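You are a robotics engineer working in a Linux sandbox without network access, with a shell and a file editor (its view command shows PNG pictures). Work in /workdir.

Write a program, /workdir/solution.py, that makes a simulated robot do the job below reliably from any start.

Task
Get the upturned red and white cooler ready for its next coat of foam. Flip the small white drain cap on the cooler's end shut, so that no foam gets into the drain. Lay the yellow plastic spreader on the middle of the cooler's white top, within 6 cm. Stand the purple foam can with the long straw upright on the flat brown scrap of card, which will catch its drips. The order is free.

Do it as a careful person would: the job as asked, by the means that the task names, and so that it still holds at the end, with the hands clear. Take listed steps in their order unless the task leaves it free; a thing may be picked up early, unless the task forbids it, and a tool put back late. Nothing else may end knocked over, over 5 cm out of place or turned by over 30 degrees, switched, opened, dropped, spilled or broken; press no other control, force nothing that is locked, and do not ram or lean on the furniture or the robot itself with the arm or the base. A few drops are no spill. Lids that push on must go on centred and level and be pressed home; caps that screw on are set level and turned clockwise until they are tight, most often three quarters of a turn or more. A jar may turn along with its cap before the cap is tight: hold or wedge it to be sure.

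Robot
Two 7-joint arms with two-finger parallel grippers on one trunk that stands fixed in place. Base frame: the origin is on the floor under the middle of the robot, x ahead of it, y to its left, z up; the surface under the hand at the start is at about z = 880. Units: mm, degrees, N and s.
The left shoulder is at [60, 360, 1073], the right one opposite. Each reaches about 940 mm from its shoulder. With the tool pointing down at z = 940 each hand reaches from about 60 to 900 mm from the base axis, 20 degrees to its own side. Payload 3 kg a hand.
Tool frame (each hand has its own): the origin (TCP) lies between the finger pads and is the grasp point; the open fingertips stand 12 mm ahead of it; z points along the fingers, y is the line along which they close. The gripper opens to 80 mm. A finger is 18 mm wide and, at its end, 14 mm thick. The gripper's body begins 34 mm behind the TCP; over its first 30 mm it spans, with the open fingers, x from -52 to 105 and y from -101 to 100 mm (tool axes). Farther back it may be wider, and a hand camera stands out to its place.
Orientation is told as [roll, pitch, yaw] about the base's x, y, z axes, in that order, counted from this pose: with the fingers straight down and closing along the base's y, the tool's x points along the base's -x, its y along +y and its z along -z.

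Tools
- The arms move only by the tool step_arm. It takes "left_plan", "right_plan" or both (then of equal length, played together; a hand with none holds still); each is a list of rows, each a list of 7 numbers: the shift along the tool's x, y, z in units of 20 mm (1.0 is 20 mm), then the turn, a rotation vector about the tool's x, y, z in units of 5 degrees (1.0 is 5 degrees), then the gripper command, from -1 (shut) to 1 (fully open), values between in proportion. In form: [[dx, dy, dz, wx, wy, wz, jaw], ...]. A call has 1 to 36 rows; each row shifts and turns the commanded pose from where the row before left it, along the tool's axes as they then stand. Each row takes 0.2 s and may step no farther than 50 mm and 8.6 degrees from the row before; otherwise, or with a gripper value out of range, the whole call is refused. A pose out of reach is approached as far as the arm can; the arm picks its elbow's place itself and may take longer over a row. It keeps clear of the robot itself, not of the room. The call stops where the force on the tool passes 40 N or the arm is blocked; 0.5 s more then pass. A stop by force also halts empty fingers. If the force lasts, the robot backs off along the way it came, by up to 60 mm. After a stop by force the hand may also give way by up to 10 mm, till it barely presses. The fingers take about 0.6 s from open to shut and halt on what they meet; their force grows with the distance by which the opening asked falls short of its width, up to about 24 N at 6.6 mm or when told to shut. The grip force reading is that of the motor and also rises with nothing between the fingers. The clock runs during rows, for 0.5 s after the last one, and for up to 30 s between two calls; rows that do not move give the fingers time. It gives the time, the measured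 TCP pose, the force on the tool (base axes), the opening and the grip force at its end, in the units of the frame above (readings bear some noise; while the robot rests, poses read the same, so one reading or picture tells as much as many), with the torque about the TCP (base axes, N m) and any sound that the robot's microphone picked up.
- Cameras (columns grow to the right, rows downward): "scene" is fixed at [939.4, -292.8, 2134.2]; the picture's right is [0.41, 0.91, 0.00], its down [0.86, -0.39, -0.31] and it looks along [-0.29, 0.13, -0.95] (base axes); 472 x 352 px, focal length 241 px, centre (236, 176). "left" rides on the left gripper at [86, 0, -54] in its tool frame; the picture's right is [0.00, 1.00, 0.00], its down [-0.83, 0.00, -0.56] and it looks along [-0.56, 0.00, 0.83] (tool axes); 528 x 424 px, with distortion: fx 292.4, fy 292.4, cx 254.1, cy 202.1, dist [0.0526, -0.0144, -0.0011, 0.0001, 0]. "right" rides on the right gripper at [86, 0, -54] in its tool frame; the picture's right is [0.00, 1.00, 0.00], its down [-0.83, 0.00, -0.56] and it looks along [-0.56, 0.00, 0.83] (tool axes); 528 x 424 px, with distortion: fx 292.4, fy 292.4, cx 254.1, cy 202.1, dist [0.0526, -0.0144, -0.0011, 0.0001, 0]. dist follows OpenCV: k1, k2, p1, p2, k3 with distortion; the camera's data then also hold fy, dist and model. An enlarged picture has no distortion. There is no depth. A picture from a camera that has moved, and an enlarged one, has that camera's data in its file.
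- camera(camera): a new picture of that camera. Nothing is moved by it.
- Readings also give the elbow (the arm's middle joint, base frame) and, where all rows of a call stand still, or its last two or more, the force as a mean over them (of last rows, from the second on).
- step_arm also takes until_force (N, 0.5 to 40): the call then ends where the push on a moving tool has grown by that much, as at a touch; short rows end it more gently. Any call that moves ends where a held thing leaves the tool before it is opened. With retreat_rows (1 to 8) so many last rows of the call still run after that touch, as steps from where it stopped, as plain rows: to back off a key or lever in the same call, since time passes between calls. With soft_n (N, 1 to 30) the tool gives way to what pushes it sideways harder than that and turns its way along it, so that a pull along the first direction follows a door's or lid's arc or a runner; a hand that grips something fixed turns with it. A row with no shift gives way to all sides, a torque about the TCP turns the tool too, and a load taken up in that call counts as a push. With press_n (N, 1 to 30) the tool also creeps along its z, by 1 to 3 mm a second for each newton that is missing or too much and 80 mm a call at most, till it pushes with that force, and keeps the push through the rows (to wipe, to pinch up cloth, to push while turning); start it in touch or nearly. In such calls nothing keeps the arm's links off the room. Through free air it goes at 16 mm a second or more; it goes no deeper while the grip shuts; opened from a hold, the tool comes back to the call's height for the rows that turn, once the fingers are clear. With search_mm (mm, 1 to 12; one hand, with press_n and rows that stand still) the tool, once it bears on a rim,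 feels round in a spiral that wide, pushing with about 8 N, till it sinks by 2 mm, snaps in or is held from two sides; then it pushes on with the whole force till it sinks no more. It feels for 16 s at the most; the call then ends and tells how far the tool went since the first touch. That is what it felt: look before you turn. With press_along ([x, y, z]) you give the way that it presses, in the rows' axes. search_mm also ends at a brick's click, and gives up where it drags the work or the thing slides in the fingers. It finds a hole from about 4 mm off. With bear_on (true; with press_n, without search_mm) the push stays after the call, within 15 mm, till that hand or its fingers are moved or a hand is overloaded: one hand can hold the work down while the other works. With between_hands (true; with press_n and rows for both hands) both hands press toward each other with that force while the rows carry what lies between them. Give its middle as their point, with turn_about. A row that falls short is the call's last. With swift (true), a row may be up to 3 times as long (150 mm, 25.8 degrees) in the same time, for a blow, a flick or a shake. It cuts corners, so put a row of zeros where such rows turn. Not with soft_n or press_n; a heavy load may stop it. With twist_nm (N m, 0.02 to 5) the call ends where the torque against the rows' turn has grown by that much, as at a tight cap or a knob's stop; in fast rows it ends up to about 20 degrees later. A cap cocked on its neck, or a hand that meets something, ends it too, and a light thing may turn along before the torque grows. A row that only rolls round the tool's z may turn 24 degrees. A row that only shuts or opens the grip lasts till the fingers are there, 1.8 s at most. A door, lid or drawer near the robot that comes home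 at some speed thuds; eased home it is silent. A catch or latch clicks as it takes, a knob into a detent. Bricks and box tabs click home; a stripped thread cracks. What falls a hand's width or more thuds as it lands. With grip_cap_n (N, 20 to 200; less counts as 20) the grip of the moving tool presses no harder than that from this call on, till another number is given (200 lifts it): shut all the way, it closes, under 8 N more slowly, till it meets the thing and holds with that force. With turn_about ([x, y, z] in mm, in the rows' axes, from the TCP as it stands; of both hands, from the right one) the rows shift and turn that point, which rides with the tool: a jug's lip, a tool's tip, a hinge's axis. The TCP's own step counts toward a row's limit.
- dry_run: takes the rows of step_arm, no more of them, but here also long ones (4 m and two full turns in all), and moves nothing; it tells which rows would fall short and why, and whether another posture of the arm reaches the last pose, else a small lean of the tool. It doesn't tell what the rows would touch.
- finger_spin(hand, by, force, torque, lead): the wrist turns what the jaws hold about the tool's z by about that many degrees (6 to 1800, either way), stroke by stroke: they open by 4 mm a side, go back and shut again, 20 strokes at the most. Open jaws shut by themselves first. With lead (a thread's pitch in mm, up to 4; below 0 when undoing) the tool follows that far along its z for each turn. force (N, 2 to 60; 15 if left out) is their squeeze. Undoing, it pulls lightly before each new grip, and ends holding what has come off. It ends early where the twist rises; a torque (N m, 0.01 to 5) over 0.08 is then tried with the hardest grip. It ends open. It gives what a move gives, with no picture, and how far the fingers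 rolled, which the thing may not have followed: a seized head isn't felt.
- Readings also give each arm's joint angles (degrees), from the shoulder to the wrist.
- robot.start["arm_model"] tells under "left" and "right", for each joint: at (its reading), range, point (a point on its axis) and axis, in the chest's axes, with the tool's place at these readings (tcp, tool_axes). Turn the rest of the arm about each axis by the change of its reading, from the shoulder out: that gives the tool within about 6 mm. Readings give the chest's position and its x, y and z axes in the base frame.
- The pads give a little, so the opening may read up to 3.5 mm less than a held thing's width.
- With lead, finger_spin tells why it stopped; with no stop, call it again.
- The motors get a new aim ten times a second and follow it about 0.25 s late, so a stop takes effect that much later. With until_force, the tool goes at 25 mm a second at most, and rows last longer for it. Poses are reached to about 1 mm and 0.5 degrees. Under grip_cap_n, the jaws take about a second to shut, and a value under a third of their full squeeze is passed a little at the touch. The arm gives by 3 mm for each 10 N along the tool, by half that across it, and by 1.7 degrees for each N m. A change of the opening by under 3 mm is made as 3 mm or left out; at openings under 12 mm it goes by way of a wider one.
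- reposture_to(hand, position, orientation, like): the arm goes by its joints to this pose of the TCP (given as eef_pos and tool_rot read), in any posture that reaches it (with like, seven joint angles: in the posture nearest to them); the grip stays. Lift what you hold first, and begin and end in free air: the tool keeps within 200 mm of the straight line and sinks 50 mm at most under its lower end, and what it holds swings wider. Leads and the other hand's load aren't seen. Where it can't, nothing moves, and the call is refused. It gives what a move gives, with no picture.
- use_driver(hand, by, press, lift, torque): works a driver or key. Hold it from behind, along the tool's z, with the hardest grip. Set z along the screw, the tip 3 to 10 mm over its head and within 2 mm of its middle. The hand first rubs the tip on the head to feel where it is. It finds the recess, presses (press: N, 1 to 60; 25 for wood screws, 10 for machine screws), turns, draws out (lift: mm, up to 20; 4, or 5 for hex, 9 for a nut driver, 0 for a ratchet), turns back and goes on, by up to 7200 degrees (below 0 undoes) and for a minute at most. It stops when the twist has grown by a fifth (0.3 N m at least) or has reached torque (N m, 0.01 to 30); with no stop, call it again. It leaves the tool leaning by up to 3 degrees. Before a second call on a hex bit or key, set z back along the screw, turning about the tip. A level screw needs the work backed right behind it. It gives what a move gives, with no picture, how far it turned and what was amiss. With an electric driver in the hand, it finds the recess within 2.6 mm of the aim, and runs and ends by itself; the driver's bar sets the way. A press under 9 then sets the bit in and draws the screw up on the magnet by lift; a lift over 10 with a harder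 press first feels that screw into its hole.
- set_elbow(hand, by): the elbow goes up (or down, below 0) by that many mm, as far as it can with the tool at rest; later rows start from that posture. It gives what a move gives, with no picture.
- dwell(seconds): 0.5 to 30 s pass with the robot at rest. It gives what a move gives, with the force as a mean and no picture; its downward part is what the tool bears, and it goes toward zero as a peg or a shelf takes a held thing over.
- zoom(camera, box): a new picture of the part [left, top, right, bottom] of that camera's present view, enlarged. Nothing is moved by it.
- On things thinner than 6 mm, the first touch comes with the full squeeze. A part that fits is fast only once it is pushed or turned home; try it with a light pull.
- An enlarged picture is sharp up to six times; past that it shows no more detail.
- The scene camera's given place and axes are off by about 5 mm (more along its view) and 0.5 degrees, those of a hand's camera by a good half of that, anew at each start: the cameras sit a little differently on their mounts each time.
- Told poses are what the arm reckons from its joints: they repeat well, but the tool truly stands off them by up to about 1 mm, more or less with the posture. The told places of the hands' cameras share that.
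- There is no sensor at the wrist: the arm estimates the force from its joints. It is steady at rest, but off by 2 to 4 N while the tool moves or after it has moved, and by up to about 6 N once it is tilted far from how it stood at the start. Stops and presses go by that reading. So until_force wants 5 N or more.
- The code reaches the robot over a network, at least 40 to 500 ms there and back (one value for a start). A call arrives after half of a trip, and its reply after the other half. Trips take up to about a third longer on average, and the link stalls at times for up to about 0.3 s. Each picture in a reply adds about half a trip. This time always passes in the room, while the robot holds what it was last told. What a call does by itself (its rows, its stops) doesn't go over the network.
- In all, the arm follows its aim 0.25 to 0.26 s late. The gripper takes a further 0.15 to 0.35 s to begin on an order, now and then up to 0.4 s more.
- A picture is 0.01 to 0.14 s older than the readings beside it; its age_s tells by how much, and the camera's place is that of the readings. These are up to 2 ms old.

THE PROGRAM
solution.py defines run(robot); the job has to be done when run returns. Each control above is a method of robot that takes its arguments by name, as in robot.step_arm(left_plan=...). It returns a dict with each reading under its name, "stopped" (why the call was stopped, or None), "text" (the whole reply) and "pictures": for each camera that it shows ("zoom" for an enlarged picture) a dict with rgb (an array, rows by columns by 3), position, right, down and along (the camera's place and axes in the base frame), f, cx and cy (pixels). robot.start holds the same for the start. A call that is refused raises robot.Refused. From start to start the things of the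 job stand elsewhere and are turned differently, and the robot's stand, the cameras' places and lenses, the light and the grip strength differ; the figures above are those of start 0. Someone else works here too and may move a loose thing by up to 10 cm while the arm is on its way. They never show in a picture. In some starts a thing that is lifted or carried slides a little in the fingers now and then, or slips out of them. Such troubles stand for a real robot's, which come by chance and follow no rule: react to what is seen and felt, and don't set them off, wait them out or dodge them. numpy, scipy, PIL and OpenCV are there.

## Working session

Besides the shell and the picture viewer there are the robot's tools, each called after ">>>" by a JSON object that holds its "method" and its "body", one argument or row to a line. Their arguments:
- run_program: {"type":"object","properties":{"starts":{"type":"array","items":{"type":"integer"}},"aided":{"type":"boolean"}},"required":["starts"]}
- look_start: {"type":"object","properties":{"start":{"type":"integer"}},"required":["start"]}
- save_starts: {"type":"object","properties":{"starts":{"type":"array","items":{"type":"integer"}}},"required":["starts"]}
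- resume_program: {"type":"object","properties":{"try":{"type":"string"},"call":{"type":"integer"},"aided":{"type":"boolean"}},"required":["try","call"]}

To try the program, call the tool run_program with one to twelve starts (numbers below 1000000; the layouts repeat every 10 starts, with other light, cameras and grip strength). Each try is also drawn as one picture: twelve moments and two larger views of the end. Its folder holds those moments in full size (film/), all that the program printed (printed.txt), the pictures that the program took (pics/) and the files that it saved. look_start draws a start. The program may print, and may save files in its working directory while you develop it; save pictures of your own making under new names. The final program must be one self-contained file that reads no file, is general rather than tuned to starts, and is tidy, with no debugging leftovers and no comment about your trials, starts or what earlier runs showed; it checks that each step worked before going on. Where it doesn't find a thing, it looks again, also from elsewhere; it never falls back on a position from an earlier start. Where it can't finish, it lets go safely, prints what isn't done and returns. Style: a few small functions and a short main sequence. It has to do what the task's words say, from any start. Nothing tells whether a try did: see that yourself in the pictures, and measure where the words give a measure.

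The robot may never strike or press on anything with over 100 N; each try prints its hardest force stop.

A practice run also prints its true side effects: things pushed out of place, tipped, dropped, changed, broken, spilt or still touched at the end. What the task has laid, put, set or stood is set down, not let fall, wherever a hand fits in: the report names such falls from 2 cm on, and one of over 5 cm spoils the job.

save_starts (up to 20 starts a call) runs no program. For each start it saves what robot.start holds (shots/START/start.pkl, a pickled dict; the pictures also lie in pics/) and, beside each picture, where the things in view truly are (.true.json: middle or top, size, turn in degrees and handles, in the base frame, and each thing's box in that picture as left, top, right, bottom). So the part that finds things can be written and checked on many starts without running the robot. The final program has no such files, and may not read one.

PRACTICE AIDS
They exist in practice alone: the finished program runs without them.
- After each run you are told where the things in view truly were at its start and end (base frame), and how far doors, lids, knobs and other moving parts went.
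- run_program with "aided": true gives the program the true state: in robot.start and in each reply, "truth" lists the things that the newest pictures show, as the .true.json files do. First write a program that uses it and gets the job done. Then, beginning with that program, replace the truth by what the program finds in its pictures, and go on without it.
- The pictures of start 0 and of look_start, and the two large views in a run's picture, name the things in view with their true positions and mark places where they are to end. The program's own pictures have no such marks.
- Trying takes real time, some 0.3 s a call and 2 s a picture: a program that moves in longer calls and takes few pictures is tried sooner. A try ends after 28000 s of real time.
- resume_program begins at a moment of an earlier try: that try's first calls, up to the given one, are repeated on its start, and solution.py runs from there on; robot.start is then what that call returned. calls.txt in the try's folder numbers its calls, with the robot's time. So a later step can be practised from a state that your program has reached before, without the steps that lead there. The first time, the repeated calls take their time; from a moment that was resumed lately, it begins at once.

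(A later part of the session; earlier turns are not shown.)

>>> {"method": "run_program", "body": {
  "starts": [14730,5861,382292,7043,96614,20385,659926,4117,71458,833869,2794,47106]
}}

```text
start 14730: the program ran to its end; ended at 165 s after 96 calls; force stops 0; side effects: none; picture: runs/033_start14730/film.png
truly, at the start (base frame, mm): drain cap middle [562.0, 84.0, 1132.0], turned to 132.0 degrees (shut 0.0, open 140.0); plastic spreader middle [521.0, -327.0, 884.0], turned 120.0 degrees; steel-belted cooler middle [819.0, -115.0, 1052.0], turned 106.0 degrees; expanding foam can middle [629.0, 290.0, 987.0], turned 8.0 degrees; scrap card middle [530.0, 237.0, 881.0], turned -81.0 degrees; straw tip middle [539.0, 278.0, 1218.0], slid to 0.0 (shut 0.0, open 8.0); foam trigger middle [611.0, 288.0, 1133.0], slid to -0.0 (shut 0.0, open 4.0)
truly, at the end (base frame, mm): drain cap middle [578.0, 66.0, 1130.0], turned to -0.0 degrees (shut 0.0, open 140.0); plastic spreader middle [812.0, -118.0, 1198.0], turned -180.0 degrees; steel-belted cooler middle [820.0, -113.0, 1052.0], turned 106.0 degrees; expanding foam can middle [532.0, 229.0, 989.0], turned -2.0 degrees; scrap card middle [530.0, 237.0, 881.0], turned -81.0 degrees; straw tip middle [442.0, 233.0, 1221.0], slid to 0.0 (shut 0.0, open 8.0); lid middle [540.0, 670.0, 953.0], turned 90.0 degrees
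truly, parts that move: drain cap turns from 0 (shut) to 140 (open) degrees: 132 at the start, -0 to 132 on the way, -0 at the end; straw tip slides from 0 (shut) to 8 (open) mm: 0 at the start, 0 to 0 on the way, 0 at the end; foam trigger slides from 0 (shut) to 4 (open) mm: -0 at the start, -0 to -0 on the way, -0 at the end; cleaner spray bottle trigger turns from 0 (shut) to 20 (open) degrees: -0 at the start, -0 to -0 on the way, -0 at the end; drain end carrying handle turns from 0 (shut) to 168 (open) degrees: -0 at the start, -0 to -0 on the way, -0 at the end; cooler lid turns from 0 (shut) to 100 (open) degrees: -0 at the start, -0 to -0 on the way, -0 at the end
All done.

start 5861: the program ran to its end; ended at 152 s after 89 calls; force stops 0; side effects: none; picture: runs/033_start5861/film.png
truly, at the start (base frame, mm): drain cap middle [462.0, 84.0, 1132.0], turned to 132.0 degrees (shut 0.0, open 140.0); plastic spreader middle [431.0, -86.0, 884.0], turned 96.0 degrees; steel-belted cooler middle [719.0, -115.0, 1052.0], turned 106.0 degrees; expanding foam can middle [415.0, 300.0, 987.0], turned -91.0 degrees; scrap card middle [516.0, 319.0, 881.0], turned 89.0 degrees; straw tip middle [417.0, 390.0, 1218.0], slid to 0.0 (shut 0.0, open 8.0); foam trigger middle [415.0, 318.0, 1133.0], slid to -0.0 (shut 0.0, open 4.0)
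truly, at the end (base frame, mm): drain cap middle [478.0, 67.0, 1130.0], turned to -0.0 degrees (shut 0.0, open 140.0); plastic spreader middle [700.0, -120.0, 1198.0], turned 75.0 degrees; steel-belted cooler middle [720.0, -113.0, 1052.0], turned 106.0 degrees; expanding foam can middle [515.0, 315.0, 989.0], turned -103.0 degrees; scrap card middle [516.0, 319.0, 881.0], turned 89.0 degrees; straw tip middle [536.0, 403.0, 1221.0], slid to 0.0 (shut 0.0, open 8.0); lid middle [440.0, 670.0, 953.0], turned 90.0 degrees; foam trigger middle [519.0, 333.0, 1135.0], slid to -0.0 (shut 0.0, open 4.0)
truly, parts that move: drain cap turns from 0 (shut) to 140 (open) degrees: 132 at the start, -0 to 132 on the way, -0 at the end; straw tip slides from 0 (shut) to 8 (open) mm: 0 at the start, 0 to 0 on the way, 0 at the end; foam trigger slides from 0 (shut) to 4 (open) mm: -0 at the start, -0 to -0 on the way, -0 at the end; cleaner spray bottle trigger turns from 0 (shut) to 20 (open) degrees: -0 at the start, -0 to -0 on the way, -0 at the end; drain end carrying handle turns from 0 (shut) to 168 (open) degrees: -0 at the start, -0 to -0 on the way, -0 at the end; cooler lid turns from 0 (shut) to 100 (open) degrees: -0 at the start, -0 to -0 on the way, -0 at the end; cooler latch turns from 0 (shut) to 90 (open) degrees: -0 at the start, -0 to -0 on the way, -0 at the end
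All done.

start 382292: the program ran to its end; ended at 212 s after 100 calls; force stops 0; side effects: none; picture: runs/033_start382292/film.png
truly, at the start (base frame, mm): drain cap middle [612.0, 34.0, 1132.0], turned to 132.0 degrees (shut 0.0, open 140.0); plastic spreader middle [610.0, -262.0, 884.0], turned 158.0 degrees; steel-belted cooler middle [869.0, -165.0, 1052.0], turned 106.0 degrees; expanding foam can middle [576.0, 295.0, 987.0], turned 160.0 degrees; scrap card middle [609.0, 161.0, 881.0], turned -81.0 degrees; straw tip middle [661.0, 264.0, 1218.0], slid to 0.0 (shut 0.0, open 8.0); foam trigger middle [593.0, 289.0, 1133.0], slid to -0.0 (shut 0.0, open 4.0)
truly, at the end (base frame, mm): drain cap middle [626.0, 14.0, 1130.0], turned to -0.0 degrees (shut 0.0, open 140.0); plastic spreader middle [849.0, -168.0, 1198.0], turned 179.0 degrees; steel-belted cooler middle [869.0, -165.0, 1052.0], turned 106.0 degrees; expanding foam can middle [608.0, 161.0, 989.0], turned 137.0 degrees; scrap card middle [609.0, 161.0, 881.0], turned -81.0 degrees; cleaner spray bottle trigger middle [610.0, 741.0, 1060.0], turned to -0.0 degrees (shut 0.0, open 20.0); lid middle [590.0, 620.0, 953.0], turned 90.0 degrees; straw tip middle [675.0, 99.0, 1221.0], slid to 0.0 (shut 0.0, open 8.0); cleaner spray bottle middle [600.0, 770.0, 992.0], turned 110.0 degrees
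truly, parts that move: drain cap turns from 0 (shut) to 140 (open) degrees: 132 at the start, -0 to 132 on the way, -0 at the end; straw tip slides from 0 (shut) to 8 (open) mm: 0 at the start, 0 to 0 on the way, 0 at the end; foam trigger slides from 0 (shut) to 4 (open) mm: -0 at the start, -0 to -0 on the way, -0 at the end; cleaner spray bottle trigger turns from 0 (shut) to 20 (open) degrees: -0 at the start, -0 to -0 on the way, -0 at the end; drain end carrying handle turns from 0 (shut) to 168 (open) degrees: -0 at the start, -0 to -0 on the way, -0 at the end; cooler lid turns from 0 (shut) to 100 (open) degrees: -0 at the start, -0 to -0 on the way, -0 at the end
All done.

start 7043: the program ran to its end; ended at 169 s after 100 calls; force stops 0; side effects: none; picture: runs/033_start7043/film.png
truly, at the start (base frame, mm): drain cap middle [512.0, 235.0, 1132.0], turned to 132.0 degrees (shut 0.0, open 140.0); plastic spreader middle [475.0, -145.0, 884.0], turned -46.0 degrees; steel-belted cooler middle [769.0, 36.0, 1052.0], turned 106.0 degrees; expanding foam can middle [451.0, 404.0, 987.0], turned 73.0 degrees; scrap card middle [491.0, 221.0, 881.0], turned -67.0 degrees; straw tip middle [425.0, 317.0, 1218.0], slid to 0.0 (shut 0.0, open 8.0); foam trigger middle [446.0, 387.0, 1133.0], slid to -0.0 (shut 0.0, open 4.0)
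truly, at the end (base frame, mm): drain cap middle [526.0, 214.0, 1130.0], turned to -0.0 degrees (shut 0.0, open 140.0); plastic spreader middle [750.0, 36.0, 1198.0], turned 23.0 degrees; steel-belted cooler middle [769.0, 36.0, 1052.0], turned 106.0 degrees; expanding foam can middle [495.0, 229.0, 989.0], turned 51.0 degrees; scrap card middle [491.0, 221.0, 881.0], turned -67.0 degrees; straw tip middle [438.0, 158.0, 1221.0], slid to 0.0 (shut 0.0, open 8.0); foam trigger middle [483.0, 215.0, 1135.0], slid to -0.0 (shut 0.0, open 4.0)
truly, parts that move: drain cap turns from 0 (shut) to 140 (open) degrees: 132 at the start, -0 to 132 on the way, -0 at the end; straw tip slides from 0 (shut) to 8 (open) mm: 0 at the start, 0 to 0 on the way, 0 at the end; foam trigger slides from 0 (shut) to 4 (open) mm: -0 at the start, -0 to -0 on the way, -0 at the end; drain end carrying handle turns from 0 (shut) to 168 (open) degrees: -0 at the start, -0 to -0 on the way, -0 at the end; cooler lid turns from 0 (shut) to 100 (open) degrees: -0 at the start, -0 to -0 on the way, -0 at the end; plain end carrying handle turns from 0 (shut) to 168 (open) degrees: -0 at the start, -0 to -0 on the way, -0 at the end
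Trying to lay the spreader on the cooler: the right arm didn't get there (stopped in row 10 (right hand): the held thing left the tool; the commanded pose is now the measured one)
All done.

start 96614: the program ran to its end; ended at 162 s after 93 calls; force stops 0; side effects: none; picture: runs/033_start96614/film.png
truly, at the start (base frame, mm): drain cap middle [512.0, 34.0, 1132.0], turned to 132.0 degrees (shut 0.0, open 140.0); plastic spreader middle [481.0, -207.0, 884.0], turned -92.0 degrees; steel-belted cooler middle [769.0, -165.0, 1052.0], turned 106.0 degrees; expanding foam can middle [523.0, 316.0, 987.0], turned -34.0 degrees; scrap card middle [544.0, 155.0, 881.0], turned 172.0 degrees; straw tip middle [448.0, 366.0, 1218.0], slid to 0.0 (shut 0.0, open 8.0); foam trigger middle [508.0, 326.0, 1133.0], slid to -0.0 (shut 0.0, open 4.0)
truly, at the end (base frame, mm): drain cap middle [527.0, 15.0, 1130.0], turned to -0.0 degrees (shut 0.0, open 140.0); plastic spreader middle [754.0, -166.0, 1198.0], turned -111.0 degrees; steel-belted cooler middle [770.0, -164.0, 1052.0], turned 106.0 degrees; expanding foam can middle [543.0, 153.0, 989.0], turned -66.0 degrees; scrap card middle [544.0, 155.0, 881.0], turned 172.0 degrees; lid middle [490.0, 620.0, 953.0], turned 90.0 degrees
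truly, parts that move: drain cap turns from 0 (shut) to 140 (open) degrees: 132 at the start, -0 to 132 on the way, -0 at the end; straw tip slides from 0 (shut) to 8 (open) mm: 0 at the start, 0 to 0 on the way, 0 at the end; foam trigger slides from 0 (shut) to 4 (open) mm: -0 at the start, -0 to -0 on the way, -0 at the end; cleaner spray bottle trigger turns from 0 (shut) to 20 (open) degrees: -0 at the start, -0 to -0 on the way, -0 at the end; drain end carrying handle turns from 0 (shut) to 168 (open) degrees: -0 at the start, -0 to -0 on the way, -0 at the end; cooler lid turns from 0 (shut) to 100 (open) degrees: -0 at the start, -0 to -0 on the way, -0 at the end; cooler latch turns from 0 (shut) to 90 (open) degrees: -0 at the start, -0 to -0 on the way, -0 at the end
Trying to lay the spreader on the cooler: the right arm didn't get there (stopped in row 12 (right hand): the held thing left the tool; the commanded pose is now the measured one)
All done.

start 20385: the program ran to its end; ended at 194 s after 122 calls; force stops 0; side effects: none; picture: runs/033_start20385/film.png
truly, at the start (base frame, mm): drain cap middle [362.0, 85.0, 1132.0], turned to 132.0 degrees (shut 0.0, open 140.0); plastic spreader middle [342.0, -131.0, 884.0], turned -53.0 degrees; steel-belted cooler middle [619.0, -114.0, 1052.0], turned 106.0 degrees; expanding foam can middle [384.0, 352.0, 987.0], turned 157.0 degrees; scrap card middle [382.0, 233.0, 881.0], turned 150.0 degrees; straw tip middle [467.0, 317.0, 1218.0], slid to 0.0 (shut 0.0, open 8.0); foam trigger middle [401.0, 345.0, 1133.0], slid to -0.0 (shut 0.0, open 4.0)
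truly, at the end (base frame, mm): drain cap middle [376.0, 64.0, 1130.0], turned to -0.0 degrees (shut 0.0, open 140.0); plastic spreader middle [617.0, -124.0, 1198.0], turned 104.0 degrees; steel-belted cooler middle [619.0, -114.0, 1052.0], turned 106.0 degrees; expanding foam can middle [373.0, 232.0, 989.0], turned 151.0 degrees; scrap card middle [382.0, 232.0, 881.0], turned 150.0 degrees; lid middle [340.0, 670.0, 953.0], turned 90.0 degrees
truly, parts that move: drain cap turns from 0 (shut) to 140 (open) degrees: 132 at the start, -0 to 132 on the way, -0 at the end; straw tip slides from 0 (shut) to 8 (open) mm: 0 at the start, 0 to 0 on the way, 0 at the end; foam trigger slides from 0 (shut) to 4 (open) mm: -0 at the start, -0 to -0 on the way, -0 at the end; cleaner spray bottle trigger turns from 0 (shut) to 20 (open) degrees: -0 at the start, -0 to -0 on the way, -0 at the end; drain end carrying handle turns from 0 (shut) to 168 (open) degrees: -0 at the start, -0 to -0 on the way, -0 at the end; cooler lid turns from 0 (shut) to 100 (open) degrees: -0 at the start, -0 to -0 on the way, -0 at the end
Trying to lay the spreader on the cooler: the right arm didn't get there (stopped in row 8 (right hand): the held thing left the tool; the commanded pose is now the measured one)
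Trying to lay the spreader on the cooler: the right arm didn't get there (stopped in row 27 (right hand): the held thing left the tool; the commanded pose is now the measured one)
All done.

start 659926: the program ran to its end; ended at 158 s after 100 calls; force stops 0; side effects: none; picture: runs/033_start659926/film.png
truly, at the start (base frame, mm): drain cap middle [412.0, 134.0, 1132.0], turned to 132.0 degrees (shut 0.0, open 140.0); plastic spreader middle [378.0, -237.0, 884.0], turned -37.0 degrees; steel-belted cooler middle [669.0, -65.0, 1052.0], turned 106.0 degrees; expanding foam can middle [388.0, 377.0, 987.0], turned -113.0 degrees; scrap card middle [384.0, 217.0, 881.0], turned 110.0 degrees; straw tip middle [424.0, 460.0, 1218.0], slid to 0.0 (shut 0.0, open 8.0); foam trigger middle [395.0, 394.0, 1133.0], slid to -0.0 (shut 0.0, open 4.0)
truly, at the end (base frame, mm): drain cap middle [426.0, 114.0, 1130.0], turned to -0.0 degrees (shut 0.0, open 140.0); plastic spreader middle [656.0, -72.0, 1198.0], turned -101.0 degrees; steel-belted cooler middle [669.0, -64.0, 1052.0], turned 106.0 degrees; expanding foam can middle [385.0, 219.0, 989.0], turned -134.0 degrees; scrap card middle [384.0, 217.0, 881.0], turned 110.0 degrees; straw tip middle [447.0, 285.0, 1221.0], slid to 0.0 (shut 0.0, open 8.0); lid middle [390.0, 720.0, 953.0], turned 90.0 degrees
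truly, parts that move: drain cap turns from 0 (shut) to 140 (open) degrees: 132 at the start, -0 to 132 on the way, -0 at the end; straw tip slides from 0 (shut) to 8 (open) mm: 0 at the start, 0 to 0 on the way, 0 at the end; foam trigger slides from 0 (shut) to 4 (open) mm: -0 at the start, -0 to -0 on the way, -0 at the end; cleaner spray bottle trigger turns from 0 (shut) to 20 (open) degrees: -0 at the start, -0 to -0 on the way, -0 at the end; drain end carrying handle turns from 0 (shut) to 168 (open) degrees: -0 at the start, -0 to -0 on the way, -0 at the end; cooler lid turns from 0 (shut) to 100 (open) degrees: -0 at the start, -0 to -0 on the way, -0 at the end; plain end carrying handle turns from 0 (shut) to 168 (open) degrees: -0 at the start, -0 to -0 on the way, -0 at the end
All done.

start 4117: the program ran to its end; ended at 216 s after 114 calls; force stops 0; side effects: none; picture: runs/033_start4117/film.png
truly, at the start (base frame, mm): drain cap middle [462.0, 185.0, 1132.0], turned to 132.0 degrees (shut 0.0, open 140.0); plastic spreader middle [421.0, -152.0, 884.0], turned 68.0 degrees; steel-belted cooler middle [719.0, -14.0, 1052.0], turned 106.0 degrees; expanding foam can middle [447.0, 487.0, 987.0], turned 174.0 degrees; scrap card middle [413.0, 277.0, 881.0], turned -1.0 degrees; straw tip middle [537.0, 478.0, 1218.0], slid to 0.0 (shut 0.0, open 8.0); foam trigger middle [465.0, 485.0, 1133.0], slid to -0.0 (shut 0.0, open 4.0)
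truly, at the end (base frame, mm): drain cap middle [476.0, 164.0, 1130.0], turned to -0.0 degrees (shut 0.0, open 140.0); plastic spreader middle [701.0, -16.0, 1198.0], turned -149.0 degrees; steel-belted cooler middle [719.0, -14.0, 1052.0], turned 106.0 degrees; expanding foam can middle [416.0, 278.0, 989.0], turned 153.0 degrees; scrap card middle [413.0, 277.0, 881.0], turned -1.0 degrees
truly, parts that move: drain cap turns from 0 (shut) to 140 (open) degrees: 132 at the start, -0 to 132 on the way, -0 at the end; straw tip slides from 0 (shut) to 8 (open) mm: 0 at the start, 0 to 0 on the way, 0 at the end; foam trigger slides from 0 (shut) to 4 (open) mm: -0 at the start, -0 to -0 on the way, -0 at the end; cleaner spray bottle trigger turns from 0 (shut) to 20 (open) degrees: -0 at the start, -0 to -0 on the way, -0 at the end; drain end carrying handle turns from 0 (shut) to 168 (open) degrees: -0 at the start, -0 to -0 on the way, -0 at the end; cooler lid turns from 0 (shut) to 100 (open) degrees: -0 at the start, -0 to -0 on the way, -0 at the end
Trying to lay the spreader on the cooler: the right arm didn't get there (stopped in row 6 (right hand): the held thing left the tool; the commanded pose is now the measured one)
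All done.

start 71458: the program ran to its end; ended at 182 s after 114 calls; force stops 0; side effects: none; picture: runs/033_start71458/film.png
truly, at the start (base frame, mm): drain cap middle [512.0, 34.0, 1132.0], turned to 132.0 degrees (shut 0.0, open 140.0); plastic spreader middle [483.0, -311.0, 884.0], turned 173.0 degrees; steel-belted cooler middle [769.0, -165.0, 1052.0], turned 106.0 degrees; expanding foam can middle [456.0, 194.0, 987.0], turned -174.0 degrees; scrap card middle [538.0, 295.0, 881.0], turned -175.0 degrees; straw tip middle [546.0, 203.0, 1218.0], slid to 0.0 (shut 0.0, open 8.0); foam trigger middle [474.0, 196.0, 1133.0], slid to -0.0 (shut 0.0, open 4.0)
truly, at the end (base frame, mm): drain cap middle [526.0, 14.0, 1130.0], turned to -0.0 degrees (shut 0.0, open 140.0); plastic spreader middle [751.0, -164.0, 1198.0], turned -15.0 degrees; steel-belted cooler middle [769.0, -164.0, 1052.0], turned 106.0 degrees; expanding foam can middle [543.0, 296.0, 989.0], turned -176.0 degrees; scrap card middle [538.0, 295.0, 881.0], turned -175.0 degrees; cleaner spray bottle trigger middle [510.0, 741.0, 1060.0], turned to -0.0 degrees (shut 0.0, open 20.0); lid middle [490.0, 620.0, 953.0], turned 90.0 degrees; cleaner spray bottle middle [500.0, 770.0, 992.0], turned 110.0 degrees
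truly, parts that move: drain cap turns from 0 (shut) to 140 (open) degrees: 132 at the start, -0 to 132 on the way, -0 at the end; straw tip slides from 0 (shut) to 8 (open) mm: 0 at the start, 0 to 0 on the way, 0 at the end; foam trigger slides from 0 (shut) to 4 (open) mm: -0 at the start, -0 to -0 on the way, -0 at the end; cleaner spray bottle trigger turns from 0 (shut) to 20 (open) degrees: -0 at the start, -0 to -0 on the way, -0 at the end; drain end carrying handle turns from 0 (shut) to 168 (open) degrees: -0 at the start, -0 to -0 on the way, -0 at the end; cooler lid turns from 0 (shut) to 100 (open) degrees: -0 at the start, -0 to -0 on the way, -0 at the end; plain end carrying handle turns from 0 (shut) to 168 (open) degrees: -0 at the start, -0 to -0 on the way, -0 at the end; cooler latch turns from 0 (shut) to 90 (open) degrees: -0 at the start, -0 to -0 on the way, -0 at the end
Trying to lay the spreader on the cooler: the right arm didn't get there (stopped in row 4 (right hand): the held thing left the tool; the commanded pose is now the measured one)
Trying to lay the spreader on the cooler: the right arm didn't get there (stopped in row 5 (right hand): the held thing left the tool; the commanded pose is now the measured one)
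All done.

start 833869: the program ran to its end; ended at 170 s after 95 calls; force stops 0; side effects: none; picture: runs/033_start833869/film.png
truly, at the start (base frame, mm): drain cap middle [462.0, 184.0, 1132.0], turned to 132.0 degrees (shut 0.0, open 140.0); plastic spreader middle [409.0, -159.0, 884.0], turned -107.0 degrees; steel-belted cooler middle [719.0, -15.0, 1052.0], turned 106.0 degrees; expanding foam can middle [492.0, 463.0, 987.0], turned 145.0 degrees; scrap card middle [434.0, 318.0, 881.0], turned -40.0 degrees; straw tip middle [566.0, 411.0, 1218.0], slid to 0.0 (shut 0.0, open 8.0); foam trigger middle [507.0, 453.0, 1133.0], slid to -0.0 (shut 0.0, open 4.0)
truly, at the end (base frame, mm): drain cap middle [476.0, 164.0, 1130.0], turned to -0.0 degrees (shut 0.0, open 140.0); plastic spreader middle [712.0, -18.0, 1198.0], turned 5.0 degrees; steel-belted cooler middle [719.0, -14.0, 1052.0], turned 106.0 degrees; expanding foam can middle [434.0, 317.0, 989.0], turned 137.0 degrees; scrap card middle [434.0, 318.0, 881.0], turned -40.0 degrees; foam trigger middle [447.0, 304.0, 1135.0], slid to -0.0 (shut 0.0, open 4.0)
truly, parts that move: drain cap turns from 0 (shut) to 140 (open) degrees: 132 at the start, -0 to 132.1 on the way, -0 at the end; straw tip slides from 0 (shut) to 8 (open) mm: 0 at the start, 0 to 0 on the way, 0 at the end; foam trigger slides from 0 (shut) to 4 (open) mm: -0 at the start, -0 to -0 on the way, -0 at the end; cleaner spray bottle trigger turns from 0 (shut) to 20 (open) degrees: -0 at the start, -0 to -0 on the way, -0 at the end; drain end carrying handle turns from 0 (shut) to 168 (open) degrees: -0 at the start, -0 to -0 on the way, -0 at the end; cooler lid turns from 0 (shut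) to 100 (open) degrees: -0 at the start, -0 to -0 on the way, -0 at the end; plain end carrying handle turns from 0 (shut) to 168 (open) degrees: -0 at the start, -0 to -0 on the way, -0 at the end
All done.

start 2794: the program ran to its end; ended at 161 s after 99 calls; force stops 0; side effects: none; picture: runs/033_start2794/film.png
truly, at the start (base frame, mm): drain cap middle [512.0, 34.0, 1132.0], turned to 132.0 degrees (shut 0.0, open 140.0); plastic spreader middle [481.0, -207.0, 884.0], turned -92.0 degrees; steel-belted cooler middle [769.0, -165.0, 1052.0], turned 106.0 degrees; expanding foam can middle [523.0, 316.0, 987.0], turned -34.0 degrees; scrap card middle [544.0, 155.0, 881.0], turned 172.0 degrees; straw tip middle [448.0, 366.0, 1218.0], slid to 0.0 (shut 0.0, open 8.0); foam trigger middle [508.0, 326.0, 1133.0], slid to -0.0 (shut 0.0, open 4.0)
truly, at the end (base frame, mm): drain cap middle [527.0, 15.0, 1130.0], turned to -0.0 degrees (shut 0.0, open 140.0); plastic spreader middle [759.0, -167.0, 1198.0], turned -139.0 degrees; steel-belted cooler middle [770.0, -164.0, 1052.0], turned 106.0 degrees; expanding foam can middle [546.0, 155.0, 989.0], turned -76.0 degrees; scrap card middle [544.0, 155.0, 881.0], turned 172.0 degrees; cleaner spray bottle trigger middle [510.0, 741.0, 1060.0], turned to -0.0 degrees (shut 0.0, open 20.0); lid middle [490.0, 620.0, 953.0], turned 90.0 degrees; cleaner spray bottle middle [500.0, 770.0, 992.0], turned 110.0 degrees
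truly, parts that move: drain cap turns from 0 (shut) to 140 (open) degrees: 132 at the start, -0 to 132 on the way, -0 at the end; straw tip slides from 0 (shut) to 8 (open) mm: 0 at the start, 0 to 0 on the way, -0 at the end; foam trigger slides from 0 (shut) to 4 (open) mm: -0 at the start, -0 to -0 on the way, -0 at the end; cleaner spray bottle trigger turns from 0 (shut) to 20 (open) degrees: -0 at the start, -0 to -0 on the way, -0 at the end; drain end carrying handle turns from 0 (shut) to 168 (open) degrees: -0 at the start, -0 to -0 on the way, -0 at the end; cooler lid turns from 0 (shut) to 100 (open) degrees: -0 at the start, -0 to -0 on the way, -0 at the end
All done.

start 47106: the program ran to its end; ended at 195 s after 98 calls; force stops 0; side effects: none; picture: runs/033_start47106/film.png
truly, at the start (base frame, mm): drain cap middle [412.0, 135.0, 1132.0], turned to 132.0 degrees (shut 0.0, open 140.0); plastic spreader middle [378.0, -237.0, 884.0], turned -37.0 degrees; steel-belted cooler middle [669.0, -64.0, 1052.0], turned 106.0 degrees; expanding foam can middle [388.0, 377.0, 987.0], turned -113.0 degrees; scrap card middle [384.0, 217.0, 881.0], turned 110.0 degrees; straw tip middle [424.0, 460.0, 1218.0], slid to 0.0 (shut 0.0, open 8.0); foam trigger middle [395.0, 394.0, 1133.0], slid to -0.0 (shut 0.0, open 4.0)
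truly, at the end (base frame, mm): drain cap middle [426.0, 114.0, 1130.0], turned to -0.0 degrees (shut 0.0, open 140.0); plastic spreader middle [653.0, -64.0, 1198.0], turned -86.0 degrees; steel-belted cooler middle [669.0, -64.0, 1052.0], turned 106.0 degrees; expanding foam can middle [385.0, 224.0, 989.0], turned -123.0 degrees; scrap card middle [384.0, 217.0, 881.0], turned 110.0 degrees; straw tip middle [434.0, 300.0, 1221.0], slid to 0.0 (shut 0.0, open 8.0)
truly, parts that move: drain cap turns from 0 (shut) to 140 (open) degrees: 132 at the start, -0 to 132 on the way, -0 at the end; straw tip slides from 0 (shut) to 8 (open) mm: 0 at the start, 0 to 0 on the way, 0 at the end; foam trigger slides from 0 (shut) to 4 (open) mm: -0 at the start, -0 to -0 on the way, -0 at the end; cleaner spray bottle trigger turns from 0 (shut) to 20 (open) degrees: -0 at the start, -0 to -0 on the way, -0 at the end; drain end carrying handle turns from 0 (shut) to 168 (open) degrees: -0 at the start, -0 to -0 on the way, -0 at the end; cooler lid turns from 0 (shut) to 100 (open) degrees: -0 at the start, -0 to -0 on the way, -0 at the end; plain end carrying handle turns from 0 (shut) to 168 (open) degrees: -0 at the start, -0 to -0 on the way, -0 at the end; cooler latch turns from 0 (shut) to 90 (open) degrees: -0 at the start, -0 to -0 on the way, -0 at the end
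All done.
```

```bash
cd /workdir && cat seq.py; for s in 7043 96614 20385 4117 71458; do echo "== $s"; python - <<EOF
L=[l.split() for l in open('runs/033_start$s/calls.txt') if l[0].isdigit()]
t0=0;out=[]
for l in L[22:92]:
    t=float(l[1]); k=l[3][0].replace('s','S')
    out.append(f"{l[0]}S({t-t0:.1f})" if k=='S' else k); t0=t
print(' '.join(out))
EOF
done; python seq.py 'runs/033_*' | cut -c1-100
```

```text
import sys,glob
for d in sorted(glob.glob(sys.argv[1])):
    s=''.join({'camera':'c','step_arm':'S','reposture_to':'r'}.get(l.split()[-1],'') for l in open(d+'/calls.txt') if l.strip())
    print(d.split('start')[1].rjust(7),s[-62:])
== 7043
r r c c c c c r r r c c c c r r 39S(3.2) c 41S(2.0) c 43S(3.3) 44S(2.7) 45S(2.1) 46S(3.4) 47S(3.6) 48S(2.5) 49S(2.3) 50S(1.2) c c r r c c c c r r c c 63S(3.3) c c 66S(1.3) c c 69S(1.8) 70S(1.9) 71S(1.7) c 73S(1.9) c 75S(2.0) c 77S(2.0) c 79S(1.7) c 81S(2.0) c 83S(3.0) 84S(2.8) 85S(1.7) 86S(2.0) 87S(2.3) r r c c c
== 96614
r r c c c c c r r 32S(3.0) c 34S(2.0) c 36S(3.3) 37S(2.6) 38S(2.1) 39S(3.5) 40S(3.1) 41S(2.4) 42S(1.2) c c r r c c c c r r r r c c 57S(3.4) c c 60S(2.5) c c 63S(1.8) 64S(1.9) 65S(1.7) c 67S(1.8) c 69S(1.8) c 71S(1.8) c 73S(1.8) c 75S(1.8) c 77S(3.2) 78S(2.5) 79S(1.7) 80S(2.5) 81S(2.3) r c c c c c c c c r c
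== 20385
r c c c c c r r 31S(2.8) c 33S(2.1) c 35S(1.5) c 37S(1.1) c 39S(3.1) 40S(2.6) 41S(2.0) 42S(1.9) 43S(2.0) 44S(1.7) c c c c r r c c c c r r r 58S(3.2) c 60S(1.9) c 62S(3.1) 63S(2.3) 64S(2.0) 65S(3.3) 66S(6.2) 67S(2.0) 68S(1.3) c c r r c c c c r r c c 81S(3.2) c c 84S(1.6) c c 87S(1.7) 88S(1.7) 89S(1.6) c 91S(2.3) c
== 4117
r c c c c c r r c c c c r 36S(3.3) c 38S(2.2) c 40S(3.4) 41S(3.1) 42S(2.4) 43S(1.9) 44S(2.2) 45S(2.2) c c c c r 51S(3.2) c 53S(2.2) c 55S(3.6) 56S(2.6) 57S(2.6) 58S(3.6) 59S(6.4) 60S(3.2) 61S(3.3) 62S(2.5) 63S(1.4) c c r r c c c c r r c c 76S(3.7) c c 79S(2.0) c c 82S(2.1) 83S(2.0) 84S(1.8) c 86S(2.2) c 88S(2.0) c 90S(2.1) c 92S(2.0)
== 71458
r c c c c c r r c c c c r 36S(3.0) c 38S(1.2) c 40S(2.0) c 42S(3.1) 43S(2.7) 44S(2.1) 45S(1.4) 46S(2.2) 47S(2.5) c c c c r 53S(2.8) c 55S(1.8) c 57S(3.1) 58S(2.8) 59S(2.2) 60S(3.3) 61S(7.6) 62S(1.3) 63S(2.1) 64S(1.2) c c r r c c c c r r c c 77S(3.3) c c 80S(1.0) c c 83S(1.4) c c 86S(1.5) 87S(1.8) 88S(1.5) c 90S(1.6) c 92S(1.6)
  14730 rrrScScSSSSSSSSSccrrccccrrccSccSccSSScScScScSSSSSrrccccccccrcc
  20385 cSSSSSSSccrrccccrrccSccSccSSScScSSSSSSScScScSSSSSrrccccccccrcc
   2794 cScSSSSSSSSSccrccccrrrccSccSccSccSSScScScScScSSSSSrccccccccrcc
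 382292 SSSSSSSccrrccccrrccSccSccSSScSSSSSSScScScScScSSSSSrccccccccrcc
   4117 ScSSSSSSSSSccrrccccrrccSccSccSSScScScScScScScSSSSSrccccccccrcc
  47106 cScSSSSSSSSSccrrccccrrrrccSccSccSSScScScScScSSSSSrrccccccccrcc
   5861 crScScSSSSSSSSSccrccccrrrrccSccSccSSScScScScSSSSSrrccccccccrcc
 659926 cScSSSSSSSSSccrrccccrrrrccSccSccSSScScScScScSSSSSrrccccccccrcc
   7043 ScScSSSSSSSSccrrccccrrccSccSccSSScScScScScScSSSSSrrccccccccrcc
  71458 ScScSSSSSSSSccrrccccrrccSccSccSccSSScScScScScSSSSSrccccccccrcc
 833869 crScScSSSSSSSSSccrrccccrrccSccSccSSScScScScScSSSSSrccccccccrcc
  96614 ScScSSSSSSSccrrccccrrrrccSccSccSSScScScScScScSSSSSrccccccccrcc
```

```bash
cd /workdir && cmp solution.py final_v3.py && cmp solution.py runs/033_start2794/solution.py && echo same; grep -nE "open\(|pickle|truth|DEBUG|TODO|imwrite" solution.py; awk 'length>120' solution.py | wc -l; python -m pyflakes solution.py 2>&1 | head -3
```

```text
same
0
python3.13: No module named pyflakes
```

View /workdir/runs/033_start20385/film.png

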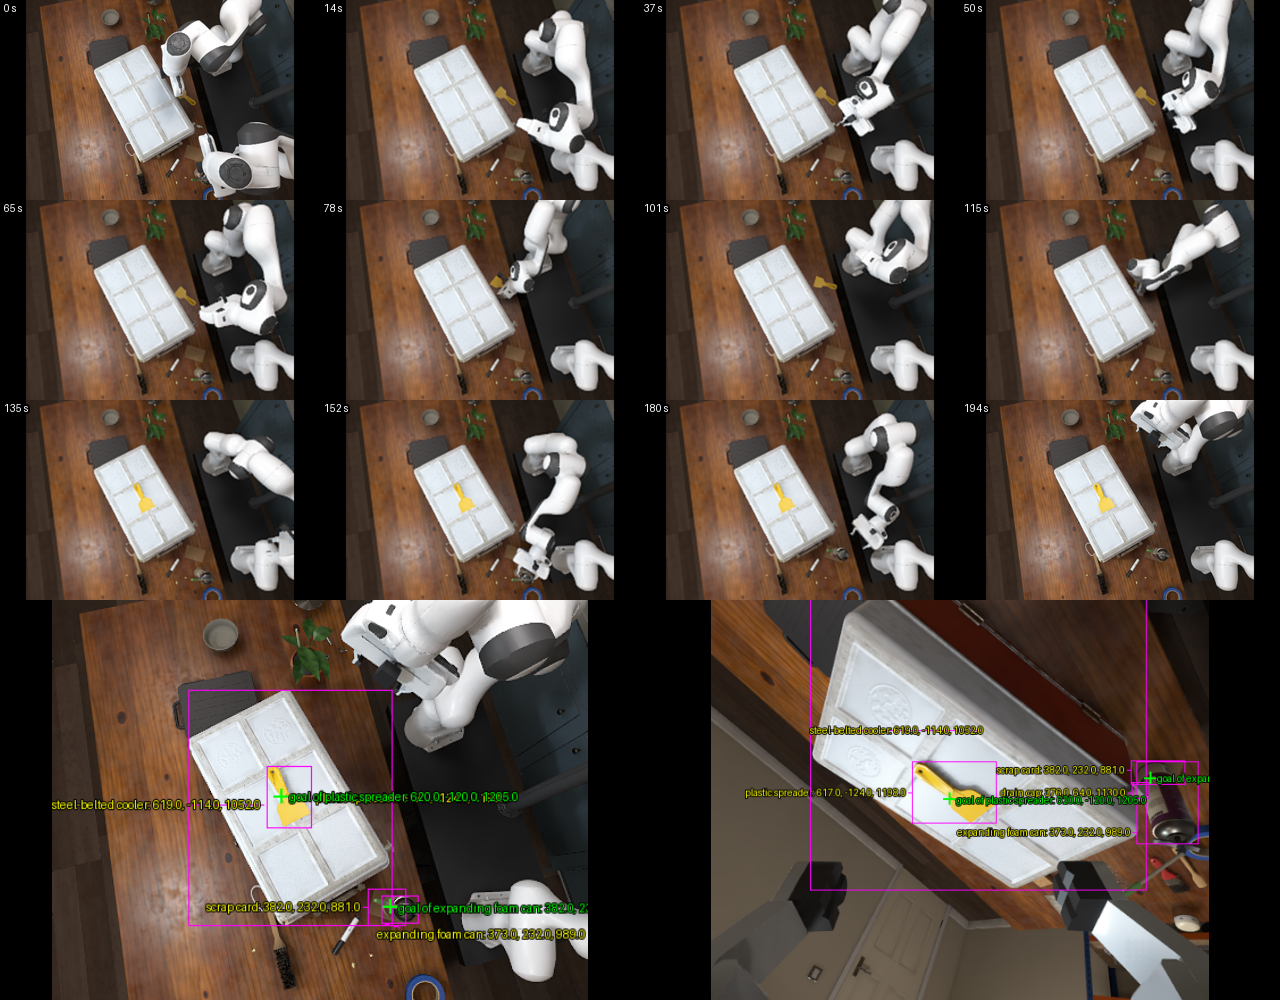

